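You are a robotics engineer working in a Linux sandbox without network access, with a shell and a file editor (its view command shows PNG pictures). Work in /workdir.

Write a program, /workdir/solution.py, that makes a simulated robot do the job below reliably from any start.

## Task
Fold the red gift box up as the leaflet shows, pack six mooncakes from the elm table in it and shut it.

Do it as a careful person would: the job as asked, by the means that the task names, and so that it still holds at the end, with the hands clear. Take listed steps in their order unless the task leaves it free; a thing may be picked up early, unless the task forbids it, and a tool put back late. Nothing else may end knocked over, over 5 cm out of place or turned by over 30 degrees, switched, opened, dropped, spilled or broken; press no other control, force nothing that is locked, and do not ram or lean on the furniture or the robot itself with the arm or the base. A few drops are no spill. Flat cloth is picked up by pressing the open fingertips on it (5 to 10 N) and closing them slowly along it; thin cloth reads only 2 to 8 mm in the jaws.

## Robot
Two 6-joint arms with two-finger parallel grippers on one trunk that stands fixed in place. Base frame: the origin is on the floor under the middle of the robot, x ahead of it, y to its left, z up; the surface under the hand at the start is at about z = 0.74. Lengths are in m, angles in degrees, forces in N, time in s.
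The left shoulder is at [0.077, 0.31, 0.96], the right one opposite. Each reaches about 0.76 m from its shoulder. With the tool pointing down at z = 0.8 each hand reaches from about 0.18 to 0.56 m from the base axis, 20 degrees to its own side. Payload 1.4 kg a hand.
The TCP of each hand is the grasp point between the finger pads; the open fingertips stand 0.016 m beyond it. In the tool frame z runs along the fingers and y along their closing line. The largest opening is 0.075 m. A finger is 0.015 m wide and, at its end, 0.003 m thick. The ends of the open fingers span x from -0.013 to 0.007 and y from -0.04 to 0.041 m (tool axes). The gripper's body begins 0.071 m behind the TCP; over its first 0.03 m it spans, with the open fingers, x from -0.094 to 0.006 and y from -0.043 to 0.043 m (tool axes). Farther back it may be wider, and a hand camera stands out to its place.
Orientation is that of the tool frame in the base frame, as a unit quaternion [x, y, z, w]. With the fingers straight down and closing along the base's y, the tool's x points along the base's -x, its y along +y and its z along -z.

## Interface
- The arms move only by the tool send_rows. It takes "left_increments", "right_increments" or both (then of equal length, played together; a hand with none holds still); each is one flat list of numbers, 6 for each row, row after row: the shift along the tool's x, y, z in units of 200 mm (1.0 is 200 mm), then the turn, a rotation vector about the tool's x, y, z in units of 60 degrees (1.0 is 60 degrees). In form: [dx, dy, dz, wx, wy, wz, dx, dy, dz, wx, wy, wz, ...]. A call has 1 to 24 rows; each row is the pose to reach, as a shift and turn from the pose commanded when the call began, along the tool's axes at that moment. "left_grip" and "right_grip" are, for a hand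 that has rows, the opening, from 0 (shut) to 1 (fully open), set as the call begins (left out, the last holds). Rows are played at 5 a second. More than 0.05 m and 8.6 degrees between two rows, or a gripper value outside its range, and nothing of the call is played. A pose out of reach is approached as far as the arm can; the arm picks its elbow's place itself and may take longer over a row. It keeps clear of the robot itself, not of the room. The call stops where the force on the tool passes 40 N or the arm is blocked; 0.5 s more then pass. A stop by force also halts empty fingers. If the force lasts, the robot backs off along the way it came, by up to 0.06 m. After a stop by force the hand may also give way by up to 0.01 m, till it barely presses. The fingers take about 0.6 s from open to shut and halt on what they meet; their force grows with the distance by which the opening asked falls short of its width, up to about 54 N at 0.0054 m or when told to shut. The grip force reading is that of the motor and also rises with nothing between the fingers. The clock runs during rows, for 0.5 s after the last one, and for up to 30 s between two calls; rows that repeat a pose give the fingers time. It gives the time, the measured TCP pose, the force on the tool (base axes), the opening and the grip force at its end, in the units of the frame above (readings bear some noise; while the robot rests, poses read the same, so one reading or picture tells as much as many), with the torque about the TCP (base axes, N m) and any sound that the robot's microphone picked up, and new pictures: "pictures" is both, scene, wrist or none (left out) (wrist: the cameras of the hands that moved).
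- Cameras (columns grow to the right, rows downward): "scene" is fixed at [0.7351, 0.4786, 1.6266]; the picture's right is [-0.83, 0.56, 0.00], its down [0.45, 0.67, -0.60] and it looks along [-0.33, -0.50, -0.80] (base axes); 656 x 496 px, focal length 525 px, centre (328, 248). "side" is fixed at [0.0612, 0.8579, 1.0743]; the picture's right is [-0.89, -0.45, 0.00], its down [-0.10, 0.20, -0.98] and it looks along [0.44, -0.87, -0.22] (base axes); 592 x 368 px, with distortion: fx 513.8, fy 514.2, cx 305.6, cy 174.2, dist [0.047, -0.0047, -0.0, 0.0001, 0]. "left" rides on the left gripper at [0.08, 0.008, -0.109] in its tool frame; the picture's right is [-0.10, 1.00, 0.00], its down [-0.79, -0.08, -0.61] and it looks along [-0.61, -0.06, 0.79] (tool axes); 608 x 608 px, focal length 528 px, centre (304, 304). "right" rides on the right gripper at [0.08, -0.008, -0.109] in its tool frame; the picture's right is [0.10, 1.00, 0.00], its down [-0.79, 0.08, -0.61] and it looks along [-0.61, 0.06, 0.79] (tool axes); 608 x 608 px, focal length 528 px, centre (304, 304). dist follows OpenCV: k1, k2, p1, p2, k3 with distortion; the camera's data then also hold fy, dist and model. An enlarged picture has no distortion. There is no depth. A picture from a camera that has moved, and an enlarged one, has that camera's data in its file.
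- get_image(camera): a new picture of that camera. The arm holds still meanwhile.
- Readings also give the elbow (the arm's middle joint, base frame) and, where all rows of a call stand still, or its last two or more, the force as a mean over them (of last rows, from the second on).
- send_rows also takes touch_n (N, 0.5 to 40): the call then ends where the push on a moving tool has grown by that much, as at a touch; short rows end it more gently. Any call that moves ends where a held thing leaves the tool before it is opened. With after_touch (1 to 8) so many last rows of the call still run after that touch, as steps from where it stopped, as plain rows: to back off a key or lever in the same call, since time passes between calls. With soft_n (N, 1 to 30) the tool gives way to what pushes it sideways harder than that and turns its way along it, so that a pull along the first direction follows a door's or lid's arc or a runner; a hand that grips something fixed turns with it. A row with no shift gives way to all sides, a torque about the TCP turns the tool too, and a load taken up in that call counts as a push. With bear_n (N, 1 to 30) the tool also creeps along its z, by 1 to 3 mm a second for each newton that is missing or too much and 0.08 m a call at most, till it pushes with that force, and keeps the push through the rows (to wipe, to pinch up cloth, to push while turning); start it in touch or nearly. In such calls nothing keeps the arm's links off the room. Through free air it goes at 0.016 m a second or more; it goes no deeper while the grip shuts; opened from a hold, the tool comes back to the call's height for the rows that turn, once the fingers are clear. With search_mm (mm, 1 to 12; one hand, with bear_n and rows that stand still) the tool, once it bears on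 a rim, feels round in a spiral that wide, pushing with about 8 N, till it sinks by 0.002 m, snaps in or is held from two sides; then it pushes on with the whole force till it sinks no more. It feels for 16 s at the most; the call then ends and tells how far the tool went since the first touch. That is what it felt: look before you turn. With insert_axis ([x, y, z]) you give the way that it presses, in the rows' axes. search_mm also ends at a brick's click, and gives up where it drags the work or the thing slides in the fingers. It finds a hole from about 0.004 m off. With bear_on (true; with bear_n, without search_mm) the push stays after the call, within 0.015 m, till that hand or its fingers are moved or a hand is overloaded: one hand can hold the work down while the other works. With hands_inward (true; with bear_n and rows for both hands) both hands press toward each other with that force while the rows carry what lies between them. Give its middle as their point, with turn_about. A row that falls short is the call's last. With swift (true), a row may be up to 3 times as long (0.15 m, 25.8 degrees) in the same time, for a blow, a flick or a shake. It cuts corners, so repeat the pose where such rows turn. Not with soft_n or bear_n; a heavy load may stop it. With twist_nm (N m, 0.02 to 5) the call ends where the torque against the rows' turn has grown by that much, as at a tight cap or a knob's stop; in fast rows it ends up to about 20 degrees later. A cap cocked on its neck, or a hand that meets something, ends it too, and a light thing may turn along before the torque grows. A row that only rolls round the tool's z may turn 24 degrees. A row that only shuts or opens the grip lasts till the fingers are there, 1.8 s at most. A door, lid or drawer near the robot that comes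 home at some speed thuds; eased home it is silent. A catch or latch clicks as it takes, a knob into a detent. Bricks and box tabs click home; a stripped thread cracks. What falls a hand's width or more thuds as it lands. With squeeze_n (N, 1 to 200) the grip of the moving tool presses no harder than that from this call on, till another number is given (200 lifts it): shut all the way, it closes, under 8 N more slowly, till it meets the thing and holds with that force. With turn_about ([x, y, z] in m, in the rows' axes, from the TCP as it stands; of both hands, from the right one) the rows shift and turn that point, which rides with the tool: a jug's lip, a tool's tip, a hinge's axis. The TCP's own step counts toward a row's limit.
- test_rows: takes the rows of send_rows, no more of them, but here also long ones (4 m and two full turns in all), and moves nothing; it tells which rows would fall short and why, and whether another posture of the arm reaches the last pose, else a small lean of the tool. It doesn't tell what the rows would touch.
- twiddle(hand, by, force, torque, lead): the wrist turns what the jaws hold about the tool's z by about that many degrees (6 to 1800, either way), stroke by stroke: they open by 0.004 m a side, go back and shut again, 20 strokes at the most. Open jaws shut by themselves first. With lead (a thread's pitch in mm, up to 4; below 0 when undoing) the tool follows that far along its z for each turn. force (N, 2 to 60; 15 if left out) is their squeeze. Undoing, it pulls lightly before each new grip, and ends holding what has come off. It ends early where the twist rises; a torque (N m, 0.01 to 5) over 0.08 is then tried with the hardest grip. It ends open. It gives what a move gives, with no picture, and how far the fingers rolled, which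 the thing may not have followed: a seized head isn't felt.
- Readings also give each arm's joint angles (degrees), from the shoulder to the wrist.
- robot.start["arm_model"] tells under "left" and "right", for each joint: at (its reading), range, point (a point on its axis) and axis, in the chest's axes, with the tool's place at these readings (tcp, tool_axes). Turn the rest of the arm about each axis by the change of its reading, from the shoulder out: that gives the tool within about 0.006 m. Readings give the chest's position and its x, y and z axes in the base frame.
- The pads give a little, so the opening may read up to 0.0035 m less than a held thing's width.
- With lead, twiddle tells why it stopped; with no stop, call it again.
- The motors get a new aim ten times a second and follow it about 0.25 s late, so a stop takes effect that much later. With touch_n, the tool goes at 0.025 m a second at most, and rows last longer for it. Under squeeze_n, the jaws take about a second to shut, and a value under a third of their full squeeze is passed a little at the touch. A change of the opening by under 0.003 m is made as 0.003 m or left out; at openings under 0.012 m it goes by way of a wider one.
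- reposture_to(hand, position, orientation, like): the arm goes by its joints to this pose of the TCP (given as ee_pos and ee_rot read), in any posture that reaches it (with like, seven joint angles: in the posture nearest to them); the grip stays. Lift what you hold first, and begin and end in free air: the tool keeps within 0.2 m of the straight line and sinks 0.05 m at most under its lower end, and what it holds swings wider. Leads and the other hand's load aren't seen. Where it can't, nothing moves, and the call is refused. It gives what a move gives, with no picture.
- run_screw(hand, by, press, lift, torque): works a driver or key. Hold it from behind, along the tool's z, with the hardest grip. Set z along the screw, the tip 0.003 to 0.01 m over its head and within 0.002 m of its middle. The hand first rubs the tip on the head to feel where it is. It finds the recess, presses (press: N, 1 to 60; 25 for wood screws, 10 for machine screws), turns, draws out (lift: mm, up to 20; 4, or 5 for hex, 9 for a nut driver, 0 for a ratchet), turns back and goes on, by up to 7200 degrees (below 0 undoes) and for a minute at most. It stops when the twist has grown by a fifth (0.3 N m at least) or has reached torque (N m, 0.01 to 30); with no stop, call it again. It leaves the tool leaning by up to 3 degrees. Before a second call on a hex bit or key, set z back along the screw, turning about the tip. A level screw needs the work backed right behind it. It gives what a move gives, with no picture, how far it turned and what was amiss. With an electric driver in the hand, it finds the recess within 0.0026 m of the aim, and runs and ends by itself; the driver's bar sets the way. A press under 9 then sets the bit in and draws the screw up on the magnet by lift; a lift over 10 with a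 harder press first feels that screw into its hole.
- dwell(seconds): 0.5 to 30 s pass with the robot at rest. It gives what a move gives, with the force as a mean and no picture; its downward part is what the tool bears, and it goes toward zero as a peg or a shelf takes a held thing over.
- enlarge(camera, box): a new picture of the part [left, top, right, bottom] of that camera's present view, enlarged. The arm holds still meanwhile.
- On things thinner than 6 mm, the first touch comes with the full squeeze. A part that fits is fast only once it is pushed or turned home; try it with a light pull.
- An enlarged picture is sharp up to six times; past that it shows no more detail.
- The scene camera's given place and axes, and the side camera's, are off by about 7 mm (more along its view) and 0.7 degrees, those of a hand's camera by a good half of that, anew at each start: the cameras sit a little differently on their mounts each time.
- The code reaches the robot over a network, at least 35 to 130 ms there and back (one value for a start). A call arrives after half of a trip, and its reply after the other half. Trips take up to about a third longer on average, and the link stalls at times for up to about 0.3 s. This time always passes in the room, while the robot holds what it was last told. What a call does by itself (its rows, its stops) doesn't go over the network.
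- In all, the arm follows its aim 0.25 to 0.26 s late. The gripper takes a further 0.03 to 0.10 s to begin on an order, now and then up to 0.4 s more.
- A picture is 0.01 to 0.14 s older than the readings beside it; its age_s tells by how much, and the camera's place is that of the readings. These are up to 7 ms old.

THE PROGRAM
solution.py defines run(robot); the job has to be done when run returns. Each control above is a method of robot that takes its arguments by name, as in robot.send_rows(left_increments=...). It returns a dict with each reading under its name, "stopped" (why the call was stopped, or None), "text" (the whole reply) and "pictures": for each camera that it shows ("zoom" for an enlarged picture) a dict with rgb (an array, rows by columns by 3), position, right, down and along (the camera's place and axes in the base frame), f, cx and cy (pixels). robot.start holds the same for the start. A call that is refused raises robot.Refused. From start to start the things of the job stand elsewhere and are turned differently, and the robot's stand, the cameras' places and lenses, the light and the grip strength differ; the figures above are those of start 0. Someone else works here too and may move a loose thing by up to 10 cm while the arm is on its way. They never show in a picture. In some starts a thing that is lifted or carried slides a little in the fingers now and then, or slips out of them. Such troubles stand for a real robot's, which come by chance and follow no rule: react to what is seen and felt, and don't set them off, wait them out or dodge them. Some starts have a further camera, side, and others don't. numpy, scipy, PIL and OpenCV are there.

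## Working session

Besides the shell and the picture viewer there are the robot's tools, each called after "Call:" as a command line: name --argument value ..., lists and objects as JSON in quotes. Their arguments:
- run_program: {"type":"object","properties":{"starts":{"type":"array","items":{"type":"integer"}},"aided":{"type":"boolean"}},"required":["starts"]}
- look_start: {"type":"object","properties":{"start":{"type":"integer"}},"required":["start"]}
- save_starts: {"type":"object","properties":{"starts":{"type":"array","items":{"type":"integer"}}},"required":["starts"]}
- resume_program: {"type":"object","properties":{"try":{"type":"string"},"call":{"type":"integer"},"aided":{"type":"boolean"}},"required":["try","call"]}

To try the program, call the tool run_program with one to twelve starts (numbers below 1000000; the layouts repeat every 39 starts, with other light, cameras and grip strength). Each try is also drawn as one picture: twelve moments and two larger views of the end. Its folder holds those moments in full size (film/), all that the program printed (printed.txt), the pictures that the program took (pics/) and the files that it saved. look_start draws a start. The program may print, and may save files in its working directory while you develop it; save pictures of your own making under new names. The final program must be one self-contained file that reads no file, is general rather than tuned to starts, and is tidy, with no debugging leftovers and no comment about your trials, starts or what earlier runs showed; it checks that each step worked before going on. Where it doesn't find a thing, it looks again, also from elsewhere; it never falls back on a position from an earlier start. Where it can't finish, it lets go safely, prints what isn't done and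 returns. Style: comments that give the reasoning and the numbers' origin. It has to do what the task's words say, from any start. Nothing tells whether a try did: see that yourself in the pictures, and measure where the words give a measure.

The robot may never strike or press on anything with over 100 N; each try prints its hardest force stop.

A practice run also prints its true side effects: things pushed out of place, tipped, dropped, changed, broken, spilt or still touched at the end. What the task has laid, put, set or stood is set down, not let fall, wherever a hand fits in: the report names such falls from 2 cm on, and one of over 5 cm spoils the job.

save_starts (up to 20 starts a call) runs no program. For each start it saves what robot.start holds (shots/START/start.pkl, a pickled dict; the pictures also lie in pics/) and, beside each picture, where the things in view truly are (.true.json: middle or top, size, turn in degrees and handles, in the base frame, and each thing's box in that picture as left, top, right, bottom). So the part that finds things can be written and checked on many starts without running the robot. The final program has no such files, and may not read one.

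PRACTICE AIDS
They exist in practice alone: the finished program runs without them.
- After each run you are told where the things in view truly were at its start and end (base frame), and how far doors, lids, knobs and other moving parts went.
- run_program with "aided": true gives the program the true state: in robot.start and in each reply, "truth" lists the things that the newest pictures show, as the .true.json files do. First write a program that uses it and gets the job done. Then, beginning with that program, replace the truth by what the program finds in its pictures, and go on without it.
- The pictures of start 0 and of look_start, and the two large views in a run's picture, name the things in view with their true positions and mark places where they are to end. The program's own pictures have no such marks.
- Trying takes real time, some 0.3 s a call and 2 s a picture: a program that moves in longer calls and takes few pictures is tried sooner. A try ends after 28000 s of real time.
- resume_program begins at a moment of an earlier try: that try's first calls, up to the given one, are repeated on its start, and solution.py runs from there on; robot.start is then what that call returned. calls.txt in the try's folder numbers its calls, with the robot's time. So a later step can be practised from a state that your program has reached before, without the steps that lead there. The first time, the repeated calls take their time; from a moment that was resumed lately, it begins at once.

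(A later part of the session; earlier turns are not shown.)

```bash
cd /workdir && cat dev/sk.py
```

```text
LENGTH = {"side": 0.041, "inner": 0.0401, "flap": 0.0325, "wing": 0.033}
FLAT = np.eye(4)


def kind(name):
    return name if isinstance(name, str) else name[0]


def tipped(s, tilt, pivot):
    """The floor's motion that raises side s, about a line on the table under the other side."""
    return about([-s * pivot, 0, 0], turn(-s * Y, tilt))


class Bite:
    """A way for the jaws to take a panel: where along its crease, how slanted, and which way round."""

    def __init__(self, name, along, slant, flip):
        self.name, self.along, self.slant, self.flip = name, along, slant, flip
        self.axis, self.length = PANELS[name][2], LENGTH.get(kind(name))
        self.touch = tuple(lineage(name)[:2]) + ("floor",)[:len(lineage(name)) == 1]

    def motion(self, folds, floor):
        return floor @ fold(folds)[self.name]

    def held(self, folds, out, floor=FLAT, width=0.004, force=0 * Z):
        T = self.motion(folds, floor) @ grasp(self.name, self.along, out, self.slant, self.flip)
        return Key(T, width, force, folds=folds, touch=self.touch, floor=floor)

    def under(self, folds, slope, width, depth, floor=FLAT, force=0 * Z, slant=1, skew=0):
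        """The outer finger against the free edge, the fingers' plane at a slope to the table."""
        edge = apply(self.motion(folds, floor), on_panel(self.name, self.along, self.length, -CARD / 2))
        R = turn(self.axis, slope) @ turn(np.cross(Z, self.axis), skew * np.sign(self.slant))
        axes = R @ grasp(self.name, 0, 0, slant * self.slant, self.flip)[:3, :3]
        # A slanted finger stands on a corner of its end.
        depth = depth - 0.004 * abs(np.sin(np.radians(slant * self.slant)))
        tip = edge - depth * R @ np.cross(Z, self.axis)
        return Key(pose(axes, tip + R @ Z * width / 2), width, force, -self.flip * Y * width / 2, folds, self.touch, floor)

    def lift(self, shape, lean, push, load=(0, 0)):
        """Land beside the free edge, lift it, and let it slide in between the fingers."""
        def edge(share):
            return apply(self.motion(*shape(share)), on_panel(self.name, self.along, self.length))

        clear = 0.024 / edge(0.2)[2] * 0.2
        keys = []
        for share, width, depth, slant, skew in ((0, 70, 0, 0, -6), (0.8 * clear, 60, 0, 0, -6), (clear, 60, 0, 1, -6),
                                                 (clear + 0.06, 45, 0, 1, 5), (0.6, 30, 0, 1, 2), (1, 19, 0, 1, 0), (1, 19, 24, 1, 0)):
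            folds, floor = shape(share)
            rise = (edge(share + 0.01) - edge(share))
            force = push * unit(np.cross(self.axis, rise)) + np.interp(share, [0, 0.4, 1], [0, *load]) * unit(rise)
            keys.append(self.under(folds, 83 - (lean - 7) * share ** 2, width * MM, depth * MM, floor, force, slant, skew))
        beside = keys[0].but(0.012 * np.cross(Z, self.axis), force=-6 * Z)
        return [beside.but(0.045 * Z, force=0 * Z), beside, keys[0].but(force=keys[0].force - 4 * Z)] + keys[1:]


def near_shape(tilt):
    return lambda share: ({}, tipped(1, share * tilt, 0.1375))


def far_shape(tilt):
    return lambda share: ({NEAR: OVER - tilt * (1 - share)}, tipped(-1, share * tilt, 0.0964))


def front_shape(share):
    soft = min(share / 0.45, 1)
    return {"front": 58 * share, "rim": 9 * soft, "inner": 7 * soft}, FLAT


def lid_shape(share):
    return {"back": 26 * share, "lid": 17 * share, "flap": 3 * share}, FLAT


def from_above(name, depth, lean, flip):
    """A bite on an ear or a wing from the end of its crease that is uppermost once it stands."""
    axis = PANELS[name][2]
    sign, top = (name[1] * axis[0], 0.0176) if "ear" in name[0] else (axis[1], 0.054)
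    return Bite(name, sign * (top - depth), -sign * (90 - lean), flip)


def pressing(g, side, point, tilt, swing, roll, force, states=(({}, FLAT),)):
    """A shut hand bearing on the flat card or the table, leaning back toward its own shoulder."""
    out = point - apply(inverse(g.B), g.h[side].chain.point[0])
    azimuth = np.degrees(np.arctan2(out[1], out[0])) + swing
    R = aim(heading(azimuth, tilt), -heading(azimuth + roll))
    T = pose(R, point + 0.004 * Z * np.hypot(*R[2, :2]))
    return [Key(T, 0, force, folds=folds, touch=("floor", ("side", 1), ("side", -1)), floor=floor) for folds, floor in states]


def land(g, side, key, tag=None):
    free = key.but(force=0 * Z)
    g.do(side, free.but((0, 0, 0.005)), free.but((0, 0, -0.008)), key, step=0.012, joint_step=3, tag=tag)


SLANTS = [0, -20, 20, -35, 35, -50, 50]
ALONGS = [-0.045, 0, 0.045]
NEAR, FAR = ("side", 1), ("side", -1)
OVER = 147
EAR = 148


def other(side):
    return SIDES[side == "left"]


def pair(first, second):
    """The roomiest two of two rankings that leave room between the arms as well."""
    best = None
    for a, b in itertools.product(first, second):
        if a[1] != b[1] and (best is None or min(a[0], b[0]) > best[0]):
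            score = min(a[0], b[0], between(a[4], b[4]) / 0.1)
            if best is None or score > best[0]:
                best = score, a, b
    return best or (-9, None, None)


def take_edge(g, side, keys):
    g.travel(side, keys[0])
    land(g, side, keys[1], 'landed')
    g.do(side, keys[2], step=0.008, joint_step=3, tag='touch')
    for key in keys[3:]:
        g.do(side, key, grip=key.width, step=0.012, turn_step=4, joint_step=5, tag='lift')
    g.do(side, key.but(force=key.force / 2), grip=0, squeeze_n=200, hold=3, tag='pinch')


def let_go(g, side, key, width=0.03):
    g.do(side, key, grip=width, hold=2)
    g.do(side, key.but(back=0.05), step=0.03)


def arc(bite, start, end, out, folds={}, force=-4 * Z):
    count = int(np.ceil(abs(end - start) / 20))
    return [bite.held({**folds, bite.name: a}, out, force=force) for a in np.linspace(start, end, count + 1)[1:]]


def wait(g, seconds, side=None, key=None):
    g.call('dwell', seconds=seconds)


def straddle(bite, folds, width, pinned, force):
    """Both fingertips level with the card, the inner one bearing on the parent panel near the crease."""
    key = bite.held({**folds, bite.name: 90}, 0.0)
    stand = 0.005 * abs(np.sin(np.radians(bite.slant))) + CARD / 2
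    out = np.cross(Z, bite.axis)
    return key.but(out * (width / 2 - pinned) + stand * Z, width=width, force=force, at=bite.flip * Y * width / 2,
                   folds=folds)


def near_side(g):
    def near(tl, *how):
        b = Bite(NEAR, *how)
        k = b.lift(near_shape(tl[0]), tl[1], 4)
        return [b.held({NEAR: OVER}, 0.022, force=-4 * Z), k[2], k[-2], k[4], b.held({NEAR: 20, FAR: 48}, 0.022, tipped(1, 48, 0.0964))]

    def helper(y, *v):
        return (pressing(g, second, np.array([-0.145, y, 0]), *v, 2 * X - 9 * Z, [({}, FLAT), ({}, tipped(1, 30, 0.1375))]))

    def presser(y, *v):
        return pressing(g, second, np.array([-0.102, y, CARD]), *v, -16 * Z, [({FAR: 48}, tipped(1, 48, 0.0964))])

    best = None
    for side in SIDES:
        second = other(side)
        lifts = g.rank(near, [[(30, 30), (38, 22)], [0, -0.03, 0.03], [-30, 30], [1, -1]], [side], must=False)
        if not lifts or lifts[0][0] < 0.2: continue
        stops = g.rank(helper, [[0, -0.03, 0.03], [5, 20, 35], [-60, -35, 0, 35, 60], [0, -90, 90]], [second], top=50, must=False)
        presses = g.rank(presser, [[0.02, 0.05], [5, 20, 35], [-60, -35, 0, 35, 60], [0, -90, 90]], [second], top=50, must=False)
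        for lift in lifts[:4]:
            a, b = pair([lift], [s for s in stops if abs(s[2][0] - (-lift[2][1])) < 0.031]), pair([lift], presses)
            if best is None or min(a[0], b[0]) > best[0]:
                best = min(a[0], b[0]), lift, a[2], b[2]
    score, lift, stop, press = best
    g.say(score, lift[:3], stop[:3], press[:3])
    side, second, stop, press = lift[1], stop[1], stop[3][0], press[3][0]
    (tilt, lean), bite = lift[2][0], Bite(NEAR, *lift[2][1:])
    g.travel(second, stop.but(0.05 * Z, force=0 * Z, touch=()))
    land(g, second, stop, 'stop')
    take_edge(g, side, bite.lift(near_shape(tilt), lean, 4))
    free = press.but(force=0 * Z)
    g.do(second, stop.but(force=0 * Z), stop.but(0.05 * Z, force=0 * Z), free.but(0.06 * Z), tag='hop')
    g.do(second, free.but(0.03 * Z), free, press, step=0.012, joint_step=3, tag='press')
    g.do(side, bite.held({NEAR: 20, FAR: 48}, 0.022, tipped(1, 48, 0.0964)), tag='raised')
    wait(g, 5)
    g.do(second, free, free.but(0.07 * Z), tag='off')
    g.park(second)
    g.do(side, bite.held({NEAR: 50}, 0.022, tipped(1, 20, 0.0964)), bite.held({NEAR: 80}, 0.022, tipped(1, 6, 0.0964)), tag='lowered')
    g.do(side, *arc(bite, 80, OVER, 0.022), step=0.008, tag='over', pictures='both')
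    wait(g, 10)
    key = bite.held({NEAR: 90}, 0.022)
    g.do(side, key, tag='back')
    let_go(g, side, key)
    g.park(side)


def far_side(g):
    def far(*how):
        b = Bite(FAR, *how)
        return [straddle(b, {}, 0.066, 0.012, -8 * Z), b.held({FAR: OVER}, 0.017, force=-4 * Z), b.held({FAR: 90}, 0.017), b.held({FAR: 90}, 0.06, width=0.03)]
    found = g.rank(far, [ALONGS, SLANTS, [1, -1]])
    g.say([(round(f[0], 2), f[1], f[2]) for f in found[:4]], g.room(found[0][1], found[0][3], explain=True))
    _, side, how, keys, _ = found[0]
    bite = Bite(FAR, *how)
    g.travel(side, keys[0].but(0.05 * Z, force=0 * Z))
    land(g, side, keys[0], 'pinned')
    g.do(side, straddle(bite, {}, 0.04, 0.008, -8 * Z), grip=0.04, hold=1, tag='half')
    g.do(side, straddle(bite, {}, 0.02, 0.006, -8 * Z), grip=0.02, hold=2, tag='up')
    g.do(side, straddle(bite, {}, 0.02, 0.006, -10 * Z).but(0.004 * X), hold=1, tag='reseat')
    g.do(side, straddle(bite, {}, 0.008, 0.003, -8 * Z), grip=0.008, hold=2, tag='up')
    key = bite.held({FAR: 90}, 0.016)
    g.do(side, key, tag='raised')
    g.do(side, key, grip=0, hold=2, tag='pinch')
    g.do(side, *arc(bite, 90, OVER, 0.017), tag='over', pictures='both')
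    wait(g, 10)
    key = bite.held({FAR: 88}, 0.019)
    g.do(side, key, tag='back')
    let_go(g, side, key)
    g.park(side)


def leaning(g, side, point, tilt, swing, roll):
    out = point - apply(inverse(g.B), g.h[side].chain.point[0])
    azimuth = np.degrees(np.arctan2(out[1], out[0])) + swing
    return aim(heading(azimuth, tilt), -heading(azimuth + roll))


def holds(g, side, points, force=16):
    """Ways to bear on the flat card with both open fingertips."""
    def make(point, tilt, swing, roll):
        R = leaning(g, side, np.array([*point, 0]), tilt, swing, roll)
        key = Key(pose(R, [*point, CARD + 0.004 * np.hypot(*R[2, :2])]), 0.06, -force * Z, touch=("floor", "lid", "back", "front", "rim", "inner", "flap"))
        return [key, key.but(0.05 * Z, force=0 * Z)]
    return g.rank(make, [points, [0, 15, 30], [-60, -30, 0, 30, 60], [0, 180]], [side], top=60)


def ear_keys(g, name, lean, flip, first, out=0.024):
    """Down over the standing ear, round its crease with it, part of the way back, and up."""
    bite = from_above(name, 0.018, lean, flip)
    skew = np.tan(np.radians(first - g.rest.get(name, 0)))

    def at(angle, width=0.004):
        return bite.held({("side", name[1]): 86, name: angle}, out, width=width)

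    start = at(first, 0.028 + 0.03 * abs(skew))
    start = start.but(-flip * start.T[:3, 1] * (out + 0.004) * skew, folds={})
    return [start.but(back=0.045), start, at(first), at(90), at(EAR), at(86), at(86, 0.022), at(86, 0.022).but(back=0.045)]


def ear_ways(g, side, name):
    found = g.rank(functools.partial(ear_keys, g, name), [[0, 12, 24, 36], [1, -1], [g.rest.get(name, 0) + d for d in (0, 18, 34)]], [side], top=24, must=False)
    return sorted([(min(f[0], 1) - f[2][2] / 200 - f[2][0] / 400, *f[1:]) for f in found], key=lambda f: -f[0])


def ears(g, end):
    side = "left" if end == "front ear" else "right"
    second = other(side)
    ways = [ear_ways(g, side, (end, s)) for s in (1, -1)]
    options = holds(g, second, [(0, 0.15), (0, 0.19)] if end == "front ear" else [(0, -0.1), (0, -0.135)])
    best = max(options, key=lambda h: min(pair([h], w)[0] for w in ways))
    g.say(best[:3])
    hold = best[3]
    g.travel(second, hold[1])
    land(g, second, hold[0], 'hold')
    for s, way in zip((1, -1), ways):
        score, _, way = pair([best], way)
        keys = way[3]
        g.say(score, way[:3], g.room(side, keys, explain=True))
        g.travel(side, keys[0])
        g.do(side, keys[1], hold=1)
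        g.do(side, keys[2], grip=0, step=0.006, hold=2, tag='pinch')
        g.do(side, *keys[3:5], step=0.012, turn_step=8, tag='turned')
        wait(g, 8)
        g.do(side, keys[5], turn_step=8)
        g.do(side, keys[6], grip=keys[6].width, hold=2)
        g.do(side, keys[7], tag='off', pictures='wrist')
        g.rest[end, s] = 85
    return side, second, hold


def rehold(g, side, old, new):
    if old is not None:
        g.do(side, old[0].but(force=0 * Z), old[1])
    g.travel(side, new[1])
    land(g, side, new[0], 'hold')
    return new


def front_wall(g, hold):
    def make(lean, *how):
        b = Bite("inner", *how)
        k = b.lift(front_shape, lean, 4.5, (4, 2.5))
        return [k[2], k[-2], k[4]] + [b.held({"front": f, "rim": r, "inner": i}, out, force=-push * Z) for f, r, i, out, push in
                                      ((28, 10, 62, 0.024, 4), (3, 18, 112, 0.024, 6), (25, 3, 72, 0.024, 0), (25, 3, 72, 0.07, 0))]
    found = g.rank(make, [[12, 20], [0, -0.018, 0.018], [-30, 30], [1, -1]], ["left"])
    g.say([(round(f[0], 2), f[1], f[2]) for f in found[:4]], g.room(found[0][1], found[0][3], explain=True))
    _, side, how, keys, _ = found[0]
    second = other(side)
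    bite = Bite("inner", *how[1:])
    early = (found[0][0], side, how, keys, g.room(side, keys[:3])[1])
    score, _, near = pair([early], holds(g, second, [(0, 0.02), (0, 0.04)], 22))
    g.say(score, near[:3])
    hold = rehold(g, second, hold, near[3])
    take_edge(g, side, bite.lift(front_shape, how[0], 4.5, (4, 2.5)))
    g.do(side, keys[3], step=0.012, tag='low')
    g.do(second, hold[0].but(force=0 * Z), hold[1])
    g.park(second)
    g.do(side, keys[4], step=0.012, tag='over')
    wait(g, 9)
    g.do(side, keys[5], tag='eased')
    let_go(g, side, keys[5])


def over_the_roof(g, slant, flip):
    """The outer finger pushes the front wall upright; the inner one rides on the roof and presses it down."""
    R = Bite("front", 0, slant, flip).held({"front": 90}, 0).T[:3, :3]
    stand = 0.004 * abs(np.sin(np.radians(slant)))

    def key(outer, across, force, folds):
        outer, across = np.array([0, *outer]) * MM, np.array([0, *across]) * MM
        T = pose(turn(X, angle_about(Y, across, X)) @ R, outer + across / 2 + stand * Z)
        return Key(T, np.linalg.norm(across), (0, *force), folds=dict(zip(("front", "rim", "inner"), folds)),
                   touch=("inner", "rim", "front"))

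    rest = [g.rest[name] for name in ("front", "rim", "inner")]
    return [key((-162, 65), (24, 33), (0, 0), rest), key((-162, 11), (24, 33), (0, 0), rest),
            key((-140, 11), (24, 33), (0, 0), rest), key((-120, 19), (24, 33), (1, 0), (36, 4, 82)),
            key((-97, 23), (24, 33), (2, 0), (50, 4, 92)), key((-85, 25), (24, 33), (5, 0), (70, 4, 85)),
            key((-76, 26), (24, 33), (6, 0), (90, 4, 72)), key((-76, 25), (27, 20), (3, -3), (90, 10, 88)),
            key((-76, 23), (26, 8), (2, -4), (90, 30, 98)), key((-76, 20), (18, 0), (1, -4), (90, 58, 100)),
            key((-75.4, 17), (9.4, 0), (0, -4), (90, 90, 90))]


def roll(g, hold):
    found = g.rank(functools.partial(over_the_roof, g), [SLANTS[:5], [1, -1]], ["left"])
    g.say([(round(f[0], 2), f[1], f[2]) for f in found[:4]], g.room(found[0][1], found[0][3], explain=True))
    score, way, floor = pair(found, holds(g, "right", [(0, 0.03), (0, 0.05)], 22))
    g.say(score, way[:3], floor[:3])
    _, side, how, keys, _ = way
    g.travel(side, keys[0])
    rehold(g, "right", hold, floor[3])
    g.do(side, keys[1], tag='beside', pictures='wrist')
    for key in keys[2:-1]:
        g.do(side, key, grip=key.width, step=0.006, turn_step=3, tag='roof', pictures='wrist', hold=15 * (key is keys[6]))
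    centre = keys[-1]
    g.do(side, centre, grip=0, squeeze_n=30, hold=4, tag='squeezed', pictures='wrist')
    g.do(side, centre.but(force=-20 * Z), step=0.006, hold=4, tag='pushed', pictures='wrist')
    g.do(side, centre.but(force=0 * Z), step=0.006, tag='eased')
    g.do(side, centre.but(force=0 * Z), grip=0.05, hold=3, tag='open', squeeze_n=200)
    g.do(side, centre.but(back=0.07, force=0 * Z), tag='up', pictures='wrist')


def both(g, keys, step=0.02, hold=0, tag=None, grips={}):
    """Both hands at once, key by key."""
    paths = {side: [] for side in keys}
    q = {side: g.h[side].chain.joints(g.h[side].cmd) for side in keys}
    for stage in zip(*keys.values()):
        ends = {side: g.angles_for(side, key)[1] for side, key in zip(keys, stage)}
        count = max(len(g.joint_path(side, [ends[side]], step, 6.0, 6, q[side])) for side in keys)
        for side in keys:
            paths[side] += [g.h[side].chain.forward(q[side] + (ends[side] - q[side]) * (k + 1) / count) for k in range(count)]
        q = ends
    g.check(g.play({side: path + path[-1:] * hold for side, path in paths.items()}, {s: w / JAWS for s, w in grips.items()}))
    if tag:
        for side in keys: g.report(side, keys[side][-1], tag)


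def drag(g, goal, press=7.0):
    """Slide the card over the table under the fingertips of both hands."""
    motion = inverse(g.B) @ goal

    def moved(key, share, slide=0.0):
        D = blend(np.eye(4), motion, share)
        way = apply(motion, key.T[:3, 3]) - key.T[:3, 3]
        return Key(D @ key.T, key.width, key.force + slide * press * way / max(np.linalg.norm(way), 0.02), touch=key.touch, floor=D)

    def ways(side, points):
        def make(point, tilt, swing, roll):
            R = leaning(g, side, np.array([*point, 0]), tilt, swing, roll)
            key = Key(pose(R, [*point, CARD + 0.004 * np.hypot(*R[2, :2])]), 0.03, -press * Z, touch=("floor", "lid", "back", "front", "rim", "inner", "flap"))
            return [key, moved(key, 1, 0.5), key.but(0.05 * Z, force=0 * Z)]
        return g.rank(make, [points, [0, 15, 30], [-30, 0, 30], [0, 180]], [side], top=10)

    score, *found = pair(ways("left", [(0, -0.095), (0, -0.05)]), ways("right", [(0, 0.2), (0, 0.16)]))
    g.say(score, [f[:3] for f in found])
    for f in found:
        g.travel(f[1], f[3][2])
    keys = {f[1]: f[3][0] for f in found}
    both(g, {side: [k.but(0.005 * Z, force=0 * Z), k.but(-0.004 * Z, force=0 * Z), k] for side, k in keys.items()}, 0.012, tag='down')
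    both(g, {side: [moved(k, u, 0.4) for u in (0.25, 0.5, 0.75, 1)] for side, k in keys.items()}, 0.015, 1, 'dragged')
    both(g, {side: [moved(k, 1), moved(k, 1).but(0.05 * Z, force=0 * Z)] for side, k in keys.items()}, 0.012, tag='up')


def bearing(g, side, point, tilt, swing, force, folds, touch, back=0.01):
    """The sloping edge of the shut fingers laid across a standing edge."""
    R = leaning(g, side, point, tilt, swing, 0)
    at = np.array([-0.006 - 0.74 * back, 0, -back])
    return Key(pose(R, point - R @ at), 0, force, at, folds, touch)
```

```bash
cd /workdir && cat dev/sk2.py; for f in e39 e40 e41 e43 e44 e49 e50 e53 e54 e55; do echo "#### $f"; cat dev/$f.py; done
```

```text
def carry(g, side, key, goal, lift=0.003):
    """Slide the box to a pose by the panel that the hand holds."""
    motion = inverse(g.B) @ goal
    keys = [Key(pose(None, lift * Z) @ blend(np.eye(4), motion, u) @ key.T) for u in (0, 0.25, 0.5, 0.75, 1)]
    g.do(side, *keys, step=0.012, turn_step=4, hold=2)
    g.B = goal
    g.do(side, key.but(force=-2 * Z), tag='carried')


def lid_shape(share):
    soft = np.interp(share, [0, 0.6, 1], [0, 1, 0.45])
    return {"back": 50 * share - 12 * soft, "lid": 11 * soft, "flap": 1.5 * soft}, FLAT


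def lid_up(g, hold):
    def make(lean, *how):
        b = Bite("flap", *how)
        k = b.lift(lid_shape, lean, 4, (1.5, 0.5))
        return [k[2], k[-2], k[4], b.held({"back": 60, "lid": 25}, 0.017, force=12 * Z), b.held({"back": 30, "lid": 26}, 0.017), b.held({"back": 30, "lid": 26}, 0.06, width=0.03)]
    found = g.rank(make, [[14, 22], [0, -0.04, 0.04], [-30, 30], [1, -1]], ["right"])
    g.say([(round(f[0], 2), f[1], f[2]) for f in found[:4]], g.room(found[0][1], found[0][3], explain=True))
    score, way, floor = pair(found, holds(g, "left", [(0, 0.02), (0, 0.035)], 26))
    g.say(score, way[:3], floor[:3])
    _, side, how, keys, _ = way
    hold = rehold(g, "left", hold, floor[3])
    take_edge(g, side, Bite("flap", *how[1:]).lift(lid_shape, how[0], 4, (1.5, 0.5)))
    g.do(side, keys[3], tag='upright', pictures='wrist')
    wait(g, 5)
    g.do(side, keys[4], tag='eased')
    let_go(g, side, keys[4])
    return hold


def wing_keys(g, s, slant, flip, first, raised, out=0.018):
    name = ("wing", s)
    sign = PANELS[name][2][1]
    bite = Bite(name, sign * 0.036, -sign * slant, flip)
    lid = {"back": g.rest["back"], "lid": g.rest.get("lid", 0)}

    def at(angle, back=lid["back"], width=0.004):
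        return bite.held({**lid, "back": back, name: angle}, out, width=width)

    flat = at(0).T
    start = at(first, width=0.03 + first * 0.0003)
    start = start.but(flat[:3, 3] - start.T[:3, 3], folds=lid)
    return [start.but(-0.045 * flat[:3, 2]), start, at(first), at(90, raised), at(OVER, raised), at(86),
            at(86, width=0.022), at(86, width=0.022).but(back=0.045)]


def wing(g, s):
    side = "right"
    found = g.rank(functools.partial(wing_keys, g, s), [[25, 45, 55, 65, 80], [1, -1], [0, 25, 50], [g.rest["back"] + d for d in (0, -10, 10)]], [side])
    found = sorted(found, key=lambda f: -(min(f[0], 0.8, between(f[4], g.body("left")) / 0.16) - f[2][2] / 300))
    keys = found[0][3]
    g.say([(round(f[0], 2), f[2], round(between(f[4], g.body("left")), 3)) for f in found[:4]], g.room(side, keys, explain=True))
    g.travel(side, keys[0])
    g.do(side, keys[1], hold=1, tag='round', pictures='wrist')
    g.do(side, keys[2], grip=0, step=0.006, hold=2, tag='pinch', pictures='wrist')
    g.do(side, *keys[3:5], step=0.012, turn_step=7, tag='turned', pictures='wrist')
    wait(g, 10)
    g.do(side, keys[5], turn_step=8, tag='eased')
    g.do(side, keys[6], grip=keys[6].width, hold=2)
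    g.do(side, keys[7], tag='off', pictures='wrist')
    g.rest["wing", s] = 85


def flap(g, over=118):
    side = "right"
    lid = {"back": g.rest["back"], "lid": g.rest["lid"]}
    def make(low, *how):
        b = Bite("flap", *how)
        def at(e, angle, **k): return b.held({"back": e / 2, "lid": e / 2, "flap": angle}, 0.017, **k)
        return [b.held(lid, 0.06, width=0.03), b.held(lid, 0.016, width=0.03), at((low + sum(lid.values())) / 2, 60), at(low, over, force=2 * Y - 2 * Z),
                at(45, 66), at(45, 66, width=0.025).but(back=0.045)]
    found = g.rank(make, [[10, 20, 30], [0, -0.04, 0.04], SLANTS, [1, -1]], [side], top=30)
    found = sorted(found, key=lambda f: -min(f[0], 0.8, between(f[4], g.body("left")) / 0.1) - f[2][0] / 200)
    keys = found[0][3]
    g.say([(round(f[0], 2), f[2], round(between(f[4], g.body("left")), 3)) for f in found[:4]], g.room(side, keys, explain=True))
    g.travel(side, keys[0])
    g.do(side, keys[1], hold=1, tag='round')
    g.do(side, keys[1], grip=0, hold=2, tag='pinch')
    g.do(side, *keys[2:4], step=0.012, tag='turned', pictures='wrist')
    wait(g, 8)
    g.do(side, keys[4], tag='eased')
    let_go(g, side, keys[4], 0.025)


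def beak(wall, outer, across, force, slant, flip, folds=None):
    """Distances out from the box's middle and up, in mm."""
    s = 1 if wall == "back" else -1
    R = Bite(wall, 0, slant, flip).held({wall: 90}, 0).T[:3, :3]
    outer, across = np.array([0, s * outer[0], outer[1]]) * MM, np.array([0, -s * across[0], across[1]]) * MM
    T = pose(turn(X, angle_about(-s * Y, across, X)) @ R, outer + across / 2 + 0.004 * abs(np.sin(np.radians(slant))) * Z)
    return Key(T, np.linalg.norm(across), (0, -s * force[0], force[1]), folds=folds, touch=("inner", "rim", "front", "back", "lid", "flap"))


def outside(name, out, folds, off=0.0):
    """Out and up, in mm, of a point on a panel's outer face."""
    return apply(fold(folds)[name], on_panel(name, 0, out * MM, -CARD / 2 - off * MM))[1:] / MM


def sweep_keys(g, slant, flip):
    def key(point, tilt, force, back, lid):
        across = 2 * np.array([np.cos(np.radians(tilt)), np.sin(np.radians(tilt))])
        return beak("back", point, across, force, slant, flip, {"back": back, "lid": lid})
    def on(back, lid, d, tilt, force=(0, 0), off=1):
        return key(outside("lid", d, {"back": back, "lid": lid}, off), tilt, force, back, lid)
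    b, l = g.rest["back"], g.rest["lid"]
    return [on(b, l, 175, 55, off=25), on(b, l, 112, 55, off=22), on(max(b, 30), max(l, 40), 108, 55), on(max(b, 45), 55, 85, 52, (1, 0)),
            on(58, 52, 40, 50, (3, 0)), key((87, 31), 48, (6, 0), 72, 35), key((76, 28), 45, (7, 0), 90, 30)]


def stand_lid(g, hold):
    found = g.rank(functools.partial(sweep_keys, g), [SLANTS, [1, -1]], ["right"])
    found = sorted(found, key=lambda f: -min(f[0], 0.8, between(f[4], g.body("left")) / 0.1))
    keys = found[0][3]
    g.say([(round(f[0], 2), f[2], round(between(f[4], g.body("left")), 3)) for f in found[:4]], g.room("right", keys, explain=True))
    g.travel("right", keys[0], grip=0)
    g.do("right", keys[1], tag='under')
    for key in keys[2:]:
        both(g, {"right": [key], "left": [hold.but(force=hold.force - 0.7 * key.force)]}, 0.012, tag='push')
    g.call('get_image', camera='scene')
    wait(g, 9)
    both(g, {"right": [key.but(0.03 * Y, force=0 * Z), key.but(0.03 * Y, back=0.08, force=0 * Z)], "left": [hold, hold]}, tag='off')


def pack(g, cakes):
    spots = [np.array([x, y, 0]) * MM for x in (-55, 0, 55) for y in (31, -23)]
    placed = []
    while cakes:
        spot = spots.pop(0)
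        best = None
        for n, cake in enumerate(cakes):
            at = apply(inverse(g.B), [cake[0], cake[1], 0.74])
            side = "left" if cake[1] > 0 else "right"
            def hand(point, tilt, R): return Key(pose(R, point + Z * (0.014 - 0.006 * np.cos(np.radians(tilt))) + R[:, 2] * 0.006), 0.066, touch=("floor",))
            for tilt in (0, 15, 30, 40, 48):
                g.things = np.array([[*c, 0.026] for k, c in enumerate(cakes) if k != n] + placed).reshape(-1, 4)
                def pick(swing, roll):
                    k = hand(at, tilt, leaning(g, side, at, tilt, swing, roll if tilt == 0 else 0))
                    return [k, k.but(0.05 * Z)]
                def put(azimuth):
                    k = hand(spot + CARD * Z, tilt, aim(heading(azimuth, tilt), -heading(azimuth))).but(width=0.054)
                    return [k, k.but(0.06 * Z)]
                a = g.rank(pick, [[0, -25, 25], [0, -50, 50] if tilt == 0 else [0]], [side], top=1, must=False)
                g.things = np.zeros((0, 4))
                b = g.rank(put, [[45, 135, -45, -135]], [side], top=1, must=False)
                if a and b:
                    score = min(a[0][0], b[0][0], 0.6) - tilt / 300 * (1 if spot[0] > -0.01 else -0.3)
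                    if best is None or score > best[0]: best = score, n, side, tilt, a[0], b[0]
        score, n, side, tilt, a, b = best
        g.say('cake', cakes[n], spot, score, side, tilt, a[:3], b[:3])
        cakes.pop(n); g.things = np.array([[*c, 0.026] for c in cakes] + placed).reshape(-1, 4)
        g.travel(side, a[3][1], squeeze_n=200)
        g.do(side, a[3][0], hold=1, tag='round')
        g.do(side, a[3][0], grip=0, squeeze_n=4, hold=6, tag='held', pictures='wrist')
        g.do(side, a[3][1])
        g.travel(side, b[3][1], grip=0, pictures='wrist')
        g.do(side, b[3][0].but(0.003 * Z), step=0.01, hold=1, tag='down')
        g.do(side, b[3][0].but(0.003 * Z), grip=0.056, hold=2, tag='open')
        g.do(side, b[3][1], pictures='wrist')
        g.say([(apply(inverse(g.B), t['centre']) * 1000).round().tolist() for t in g.last['truth'] if t['name'] == 'mooncake'])
        placed.append([*apply(g.B, spot + 0.015 * Z), 0.024])
        g.park(side)
    g.things = np.zeros((0, 4))
    for side in SIDES: g.play({side: [g.h[side].cmd]}, squeeze_n=200)


def shut_lid(g):
    def folds(theta, flap=70): return {"back": 90, "lid": 90 - theta, "flap": flap}

    def pusher(*how):
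        def tip(theta, d, tilt, force, off=0):
            across = 2 * np.array([np.cos(np.radians(tilt)), np.sin(np.radians(tilt))])
            return beak("back", outside("lid", d, folds(theta), off), across, force, *how, folds(theta))
        def wall(out, up, force): return beak("back", (out, up), (1.4, 1.4), force, *how, folds(25))
        return sweep_keys(g, *how) + [tip(100, 60, 50, (0, 0), 25), tip(90, 110, 50, (0, 0), 8), tip(62, 80, 45, (4, -3)), tip(44, 78, 42, (2.5, -2.5)), tip(33, 74, 40, (1.5, -2.5)),
             tip(26, 40, 42, (0, 0), 25), wall(96, 60, (0, 0)), wall(90, 26, (0, 0)), wall(76, 26, (1, 0)), wall(76, 26, (7, 0)), wall(76, 26, (3, 0)), wall(100, 30, (0, 0)), wall(120, 90, (0, 0))]

    def tucker(*how):
        def key(theta, flap, force, wider=(0, 0)):
            L, U = outside("flap", 21, folds(theta, flap)) + wider, outside("lid", 116, folds(theta))
            return beak("front", (-L[0], L[1]), U - L, force, *how, folds(theta, flap))
        seat = beak("front", (77, 28), (15, 12), (0, -10), *how)
        return [seat.but((0, -0.012, 0.04), force=0 * Z), seat, key(26, 72, (0, 0), (-20, -4)).but(0.045 * Z), key(26, 72, (0, -2), (-20, -4)), key(26, 72, (0, -2)),
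                key(24, 108, (7, -2)), key(15, 108, (7, -3)), key(10, 108, (7, -5)),
                key(9, 90, (0, -3), (-16, 3)), key(0, 90, (0, -14), (-16, 6))]

    a, b = g.rank(tucker, [[0, 20], [1, -1]], ["left"])[0], g.rank(pusher, [[0, 20], [1, -1]], ["right"])[0]
    L, R = a[3], b[3]
    g.say(a[:3], b[:3], g.room('left', L, explain=True), g.room('right', R, explain=True),
          [round(between(g.room('left', [l])[1], g.room('right', [r])[1]), 3) for l, r in ((L[1], R[11]), (L[2], R[11]), (L[3], R[11]), (L[5], R[16]))])
    g.travel("left", L[0])
    g.do("left", L[1].but(-0.004 * Y, force=0 * Z), L[1], step=0.01, tag='seat')
    g.travel("right", R[0], grip=0)
    g.do("right", R[1], tag='under')
    for i, key in enumerate(R[2:12], 2):
        both(g, {"right": [key], "left": [L[1].but(force=L[1].force - key.force * Y)]}, 0.012, tag='push %d' % i)
        if i in (6, 11): wait(g, 4)
    g.do("left", L[1].but(force=0 * Z), L[0].but(-0.015 * Y), L[2].but(-0.04 * Y), L[2], grip=L[2].width, tag='ready', pictures='both')
    g.do("left", L[3], step=0.01, tag='vee', pictures='both')
    g.do("right", *R[12:16], tag='brace', pictures='both')
    g.do("left", L[4], grip=L[4].width, hold=1, tag='fit', pictures='both')
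    for l, r in zip(L[5:9], [R[16], R[16], R[16], R[15]]):
        both(g, {"right": [r], "left": [l]}, 0.008, 1, grips={"left": l.width}, tag='tuck')
        g.call('get_image', camera='left')
    g.do("right", *R[18:20], tag='off')
    g.do("left", L[9], grip=L[9].width, step=0.008, tag='home', pictures='both')
    g.park("right")
    wait(g, 8)
    g.do("left", L[9].but(force=0 * Z), L[9].but(0.07 * Z, force=0 * Z), step=0.01, tag='off', pictures='both')
    g.park("left")
#### e39
def front_rim(g, hold):
    stages = ((70, 10, 9, 8), (78, 20, 18, 16), (78, 32, 20, 20), (66, 44, 18, 18), (45, 62, 16, 12), (15, 95, 15, 6), (28, 56, 4, 0))
    def make(lean, *how):
        b = Bite("inner", *how)
        k = b.lift(front_shape, lean, 4.5, (4, 2.5))
        return [k[2], k[-2], k[4]] + [b.held({"front": f, "rim": r, "inner": i}, 0.024, force=-push * Z) for f, r, i, push in stages]
    found = g.rank(make, [[12, 20], [0, -0.018, 0.018], [-30, 30], [1, -1]], ["left"])
    g.say([(round(f[0], 2), f[1], f[2]) for f in found[:4]], g.room(found[0][1], found[0][3], explain=True))
    _, side, how, keys, _ = found[0]
    second = other(side)
    bite = Bite("inner", *how[1:])
    early = (found[0][0], side, how, keys, g.room(side, keys[:4])[1])
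    score, _, near = pair([early], holds(g, second, [(0, 0.02), (0, 0.04)], 22))
    g.say(score, near[:3])
    hold = rehold(g, second, hold, near[3])
    take_edge(g, side, bite.lift(front_shape, how[0], 4.5, (4, 2.5)))
    g.do(side, keys[3], step=0.012, tag='low')
    g.do(second, hold[0].but(force=0 * Z), hold[1])
    g.park(second)
    for key in keys[4:-1]:
        g.do(side, key, step=0.006, turn_step=3, hold=1, tag='over', pictures='wrist')
    wait(g, 9)
    g.do(side, keys[-1], tag='eased')
    let_go(g, side, keys[-1])

def work(g):
    g.sync()
    side, second, hold = ears(g, 'back ear')
    g.do(second, hold[0].but(force=0*Z), hold[1])
    g.park('left')
    g.sync()
    side, second, hold = ears(g, 'front ear')
    g.park('left')
    g.sync()
    front_rim(g, hold)
    g.park('left')
    g.sync()
    g.zoom((0,-60,0),.1)
#### e40
def work(g):
    g.sync()
    def make(slant, flip):
        R = Bite("front", 0, slant, flip).held({"front": 90}, 0).T[:3, :3]
        stand = 0.004 * abs(np.sin(np.radians(slant)))
        def key(outer, across, force, folds):
            outer, across = np.array([0, *outer]) * MM, np.array([0, *across]) * MM
            T = pose(turn(X, angle_about(Y, across, X)) @ R, outer + across / 2 + stand * Z)
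            return Key(T, np.linalg.norm(across), (0, *force), folds=dict(zip(("front", "rim", "inner"), folds)), touch=("inner", "rim", "front"))
        rest = [g.rest[name] for name in ("front", "rim", "inner")]
        A=(27,36)
        return [key((-162, 65), A, (0, 0), rest), key((-162, 11), A, (0, 0), rest),
            key((-140, 11), A, (0, 0), rest), key((-120, 17), A, (1, 0), (36, 68, 4)),
            key((-97, 21), A, (2, 0), (50, 70, 4)), key((-85, 24), A, (5, 0), (70, 65, 4)),
            key((-76, 26), A, (6, 0), (90, 60, 3)), key((-76, 26), (36, 27), (3, -2), (90, 75, 4)),
            key((-76, 25), (38, 17), (2, -6), (90, 92, 8)), key((-76, 23), (37, 10), (1, -12), (90, 95, 25)),
            key((-76, 19), (34, 5), (1, -12), (90, 95, 40)), key((-76, 15), (26, 1), (0, -8), (90, 92, 62)),
            key((-76, 12), (18, 0), (0, -6), (90, 80, 88)), key((-75.4, 11), (11, 0), (0, -6), (90, 90, 90))]
    found = g.rank(make, [SLANTS[:5], [1, -1]], ["left"])
    g.say([(round(f[0], 2), f[1], f[2]) for f in found[:4]], g.room(found[0][1], found[0][3], explain=True))
    score, way, floor = pair(found, holds(g, "right", [(0, 0.03), (0, 0.05)], 22))
    g.say(score, way[:3], floor[:3])
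    _, side, how, keys, _ = way
    g.travel(side, keys[0])
    hold = rehold(g, "right", None, floor[3])
    g.do(side, keys[1], tag='beside')
    for i,key in enumerate(keys[2:],2):
        if i>6: g.do(side, key, step=0.006, turn_step=3, tag='move')
        g.do(side, key, grip=key.width, step=0.006, turn_step=3, tag='roof %d'%i, pictures='wrist', hold=2)
        if i==8:
            g.do('right', hold[0].but(force=0 * Z), hold[1]); g.park('right')
    centre = keys[-1]
    g.do(side, centre, grip=0, squeeze_n=200, hold=4, tag='squeezed', pictures='wrist')
    g.do(side, centre.but(force=0 * Z), step=0.006, tag='eased')
    g.do(side, centre.but(force=0 * Z), grip=0.04, hold=3, tag='open')
    g.do(side, centre.but(back=0.07, force=0 * Z), tag='up', pictures='wrist')
    g.park('left'); g.sync(); g.zoom((0,-60,0),.1)
#### e41
def work(g):
    h=g.h['left']
    def grip(w,n,rows,tag):
        g.play({'left':[h.cmd]*rows},{'left':w/JAWS},squeeze_n=n); g.report('left',Key(g.at('left')),tag)
    for n in (7,10,14,20):
        grip(0,n,10,'squeeze %d'%n)
    grip(0,6,10,'less')
    grip(.014,200,10,'open')
    grip(.03,200,10,'open')
    g.call('get_image',camera='left')
#### e43
def work(g):
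    side='left'; h=g.h[side]
    g.sync()
    here=Key(g.at(side),.03)
    g.say(here.T[:3,3])
    k=here.but(); k.T[1:3,3]=-.071,.026
    g.do(side,k,tag='up',hold=1)
    g.do(side,k,grip=0,squeeze_n=10,hold=10,tag='clamp')
    for f in (6,12,18,24):
        g.do(side,k.but(force=-f*Z),step=.004,hold=4,tag='push %d'%f)
    g.do(side,Key(g.at(side)),grip=.014,squeeze_n=200,hold=5,tag='open')
    g.do(side,Key(g.at(side)),grip=.03,hold=5,tag='open',pictures='wrist')
#### e44
def work(g):
    side='left'
    g.sync()
    k=Key(g.at(side),.03); k.T[1:3,3]=-.071,.02
    g.do(side,k,hold=1)
    g.do(side,k,grip=0,squeeze_n=200,hold=3,tag='clamp')
    carry(g,side,k,pose(turn(Z,157),[.43,.06,.74]))
    let_go(g,side,k)
    g.sync()
    hold=lid_up(g,None)
    g.sync()
    wing(g,-1)
    g.sync()
    wing(g,1)
    g.sync()
    g.zoom((0,100,50),.2)
#### e49
def work(g):
    g.sync()
    cakes=[t['centre'] for t in g.last['truth'] if t['name']=='mooncake']
    def clamp(*how):
        k=beak("front",(83,26),(24,0),(0,0),*how); return [k,k.but(.04*Z)]
    hold=g.rank(clamp,[[0,20,35],[1,-1]],['left'])[0][3]
    g.travel('left',hold[1]); g.do('left',hold[0],hold=1); g.do('left',hold[0],grip=0,hold=3,tag='clamp')
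    flap(g)
    let_go(g,'left',hold[0],.024)
    g.park('left'); g.park('right')
    g.sync()
    pack(g,cakes)
    g.sync()
    g.zoom((0,30,30),.15)
    shut_lid(g)
    g.sync()
    wait(g,10)
    g.sync()
    g.zoom((0,0,30),.13)
#### e50
def work(g):
    g.sync()
    shut_lid(g)
    g.sync()
    wait(g,10)
    g.sync()
    g.zoom((0,0,30),.13)
#### e53
def work(g):
    g.sync()
    def folds(theta, flap=70): return {"back": 88, "lid": 92 - theta, "flap": flap}
    how=(0,1)
    def tip(theta, d, tilt, force, off=0):
        across = 2 * np.array([np.cos(np.radians(tilt)), np.sin(np.radians(tilt))])
        return beak("back", outside("lid", d, folds(theta), off), across, force, *how, folds(theta))
    def wall(out, up, force): return beak("back", (out, up), (1.4, 1.4), force, *how, folds(25))
    seat = beak("front", (77, 28), (15, 12), (0, -10), 20, -1)
    free=seat.but(force=0*Z)
    def make(*lhow):
        def key(theta, force, short=0, up=0):
            f=folds(theta,101)
            L=outside("flap",13.5,f); n=outside("flap",13.5,f,1)-L
            along=outside("lid",137,f)-outside("lid",136,f)
            L=L+short*along+(0,up)
            k=beak("front", (-L[0], L[1]), -70*n, force, *lhow, folds(theta, 106 if short==0 else 70))
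            k.at=np.array([0,0.035,0])*-np.sign(k.T[1,1])
            return k
        return [key(18,(0,0),34,70), key(18,(0,-3),34), key(19,(2,-3),12), key(21,(8,-5)), key(15,(8,-6)), key(8,(8,-7)), key(8,(0,-4),6), key(8,(0,-4),16), key(8,(0,-4),32), key(-1,(0,-12),32)]
    f=g.rank(make,[[0,20],[1,-1]],['left'])[0]; L=f[3]
    g.do("left", free, free.but((0,-.05,.012)), tag='out')
    g.do("left", free.but((0,-.07,.02)), L[0].but((0,-.05,0)), tag='out')
    g.do("left", L[0], grip=L[0].width, tag='ready', pictures='both')
    g.do("left", L[1], step=0.01, tag='down', pictures='both')
    g.do("right", tip(26, 60, 42, (0, 0), 30), wall(110, 85, (0, 0)), wall(105, 24, (0, 0)), wall(77, 24, (1, 0)), tag='brace', pictures='both')
    for l, f in zip(L[2:7], [2,8,8,8,0]):
        both(g, {"right": [wall(77,24,(f,0))], "left": [l]}, 0.008, 1, tag='tuck')
        g.call('get_image', camera='left')
    g.do("right", wall(100, 30, (0, 0)), wall(120, 90, (0, 0)), tag='off')
    g.do("left", L[7], tag='over', pictures='both'); g.do("left", L[8], tag='over', pictures='both')
    g.do("left", L[9], step=0.008, tag='home', pictures='both')
    g.park("right")
    wait(g, 8)
    k=L[9]
    g.do("left", k.but(force=0 * Z), k.but(0.07 * Z, force=0 * Z), step=0.01, tag='off', pictures='both')
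    g.park("left")
    g.sync(); wait(g,10); g.sync(); g.zoom((0,0,30),.13)
#### e54
def work(g):
    g.sync()
    def make(*v):
        R=leaning(g,'left',np.array([0,-.045,0]),*v)
        k=Key(pose(R,[0,-.042,.046]),0,-10*Z,touch=('lid','flap'))
        return [k,k.but(.05*Z,force=0*Z)]
    k=g.rank(make,[[0,15,30],[0,-30,30],[0]],['left'])[0][3]
    g.travel('left',k[1]); g.do('left',k[0].but(force=0*Z),step=.008,tag='near'); g.do('left',k[0],step=.008,hold=2,tag='home',pictures='both')
    wait(g,5)
    g.do('left',k[1],tag='off'); g.park('left')
    g.sync(); wait(g,30); g.sync(); g.zoom((0,0,30),.13)
#### e55
def run(robot):
    g=Cell(robot,None); g.cache={}; g.rest={}; g.things=np.zeros((0,4)); g.keepcams(); g.b=Belief(); g.B=truth_box(robot.start)
    rng=np.random.default_rng(1); data=[]
    def joint(side,T,**k):
        h=g.h[side]; p=g.joint_path(side,[h.chain.joints(T)],.04,7.5); return g.play({side:p+p[-1:]},**k)
    def keep(cam,r):
        p=dict(r['pictures'][cam]); data.append(dict(cam=cam,pic=p,read={s:h.read for s,h in g.h.items()},width={s:h.width for s,h in g.h.items()},truth=r.get('truth')))
    try:
        for side,sg in (('left',1),('right',-1)): joint(side,g.radial(side,[0.2,0.45*sg,0.97]))
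        keep('scene',g.call('get_image',camera='scene'))
        keep('zoom',g.zoom((0,60,0),.25))
        for side,sg in (('left',1),('right',-1)):
            h=g.h[side]; mount=inverse(pose(Rotation.from_quat(robot.start[side+'_ee_rot']).as_matrix(),robot.start[side+'_ee_pos']))@View(robot.start['pictures'][side]).T
            n=0
            for _ in range(1500):
                if n>=13: break
                target=apply(g.B,[rng.uniform(-.08,.08),rng.uniform(-.1,.2),0])
                R=g.radial(side,target,rng.uniform(-5,45),rng.uniform(-100,100),rng.uniform(-35,35))[:3,:3]
                ray=R@mount[:3,:3]@unit([0,-.27,1]); T=pose(R,target-ray*rng.uniform(.25,.36)-R@mount[:3,3])
                if h.chain.margin(T)<10 or T[2,3]<.85 or T[0,3]>g.B[0,3]+.05 or T[1,3]*sg<-.12: continue
                path=g.joint_path(side,[h.chain.joints(T)],.04,7.5)
                balls=np.vstack([g.balls(side,h.chain.joints(P_),.075)[:-8] for P_ in path])
                if (balls[:,2]-balls[:,3]).min()<.80 or from_trunk(balls)<.01 or balls[:,0].max()>g.B[0,3]+.16 or between(balls,g.body(other(side)))<.12: continue
                r=joint(side,T,pictures='wrist'); n+=1
                keep(side,r)
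                if n%4==0: g.call('dwell',seconds=1.5)
            joint(side,g.radial(side,[0.2,0.45*sg,0.97]))
    finally:
        g.dump(); pickle.dump(dict(start=robot.start,data=data),open('data.pkl','wb'))
```

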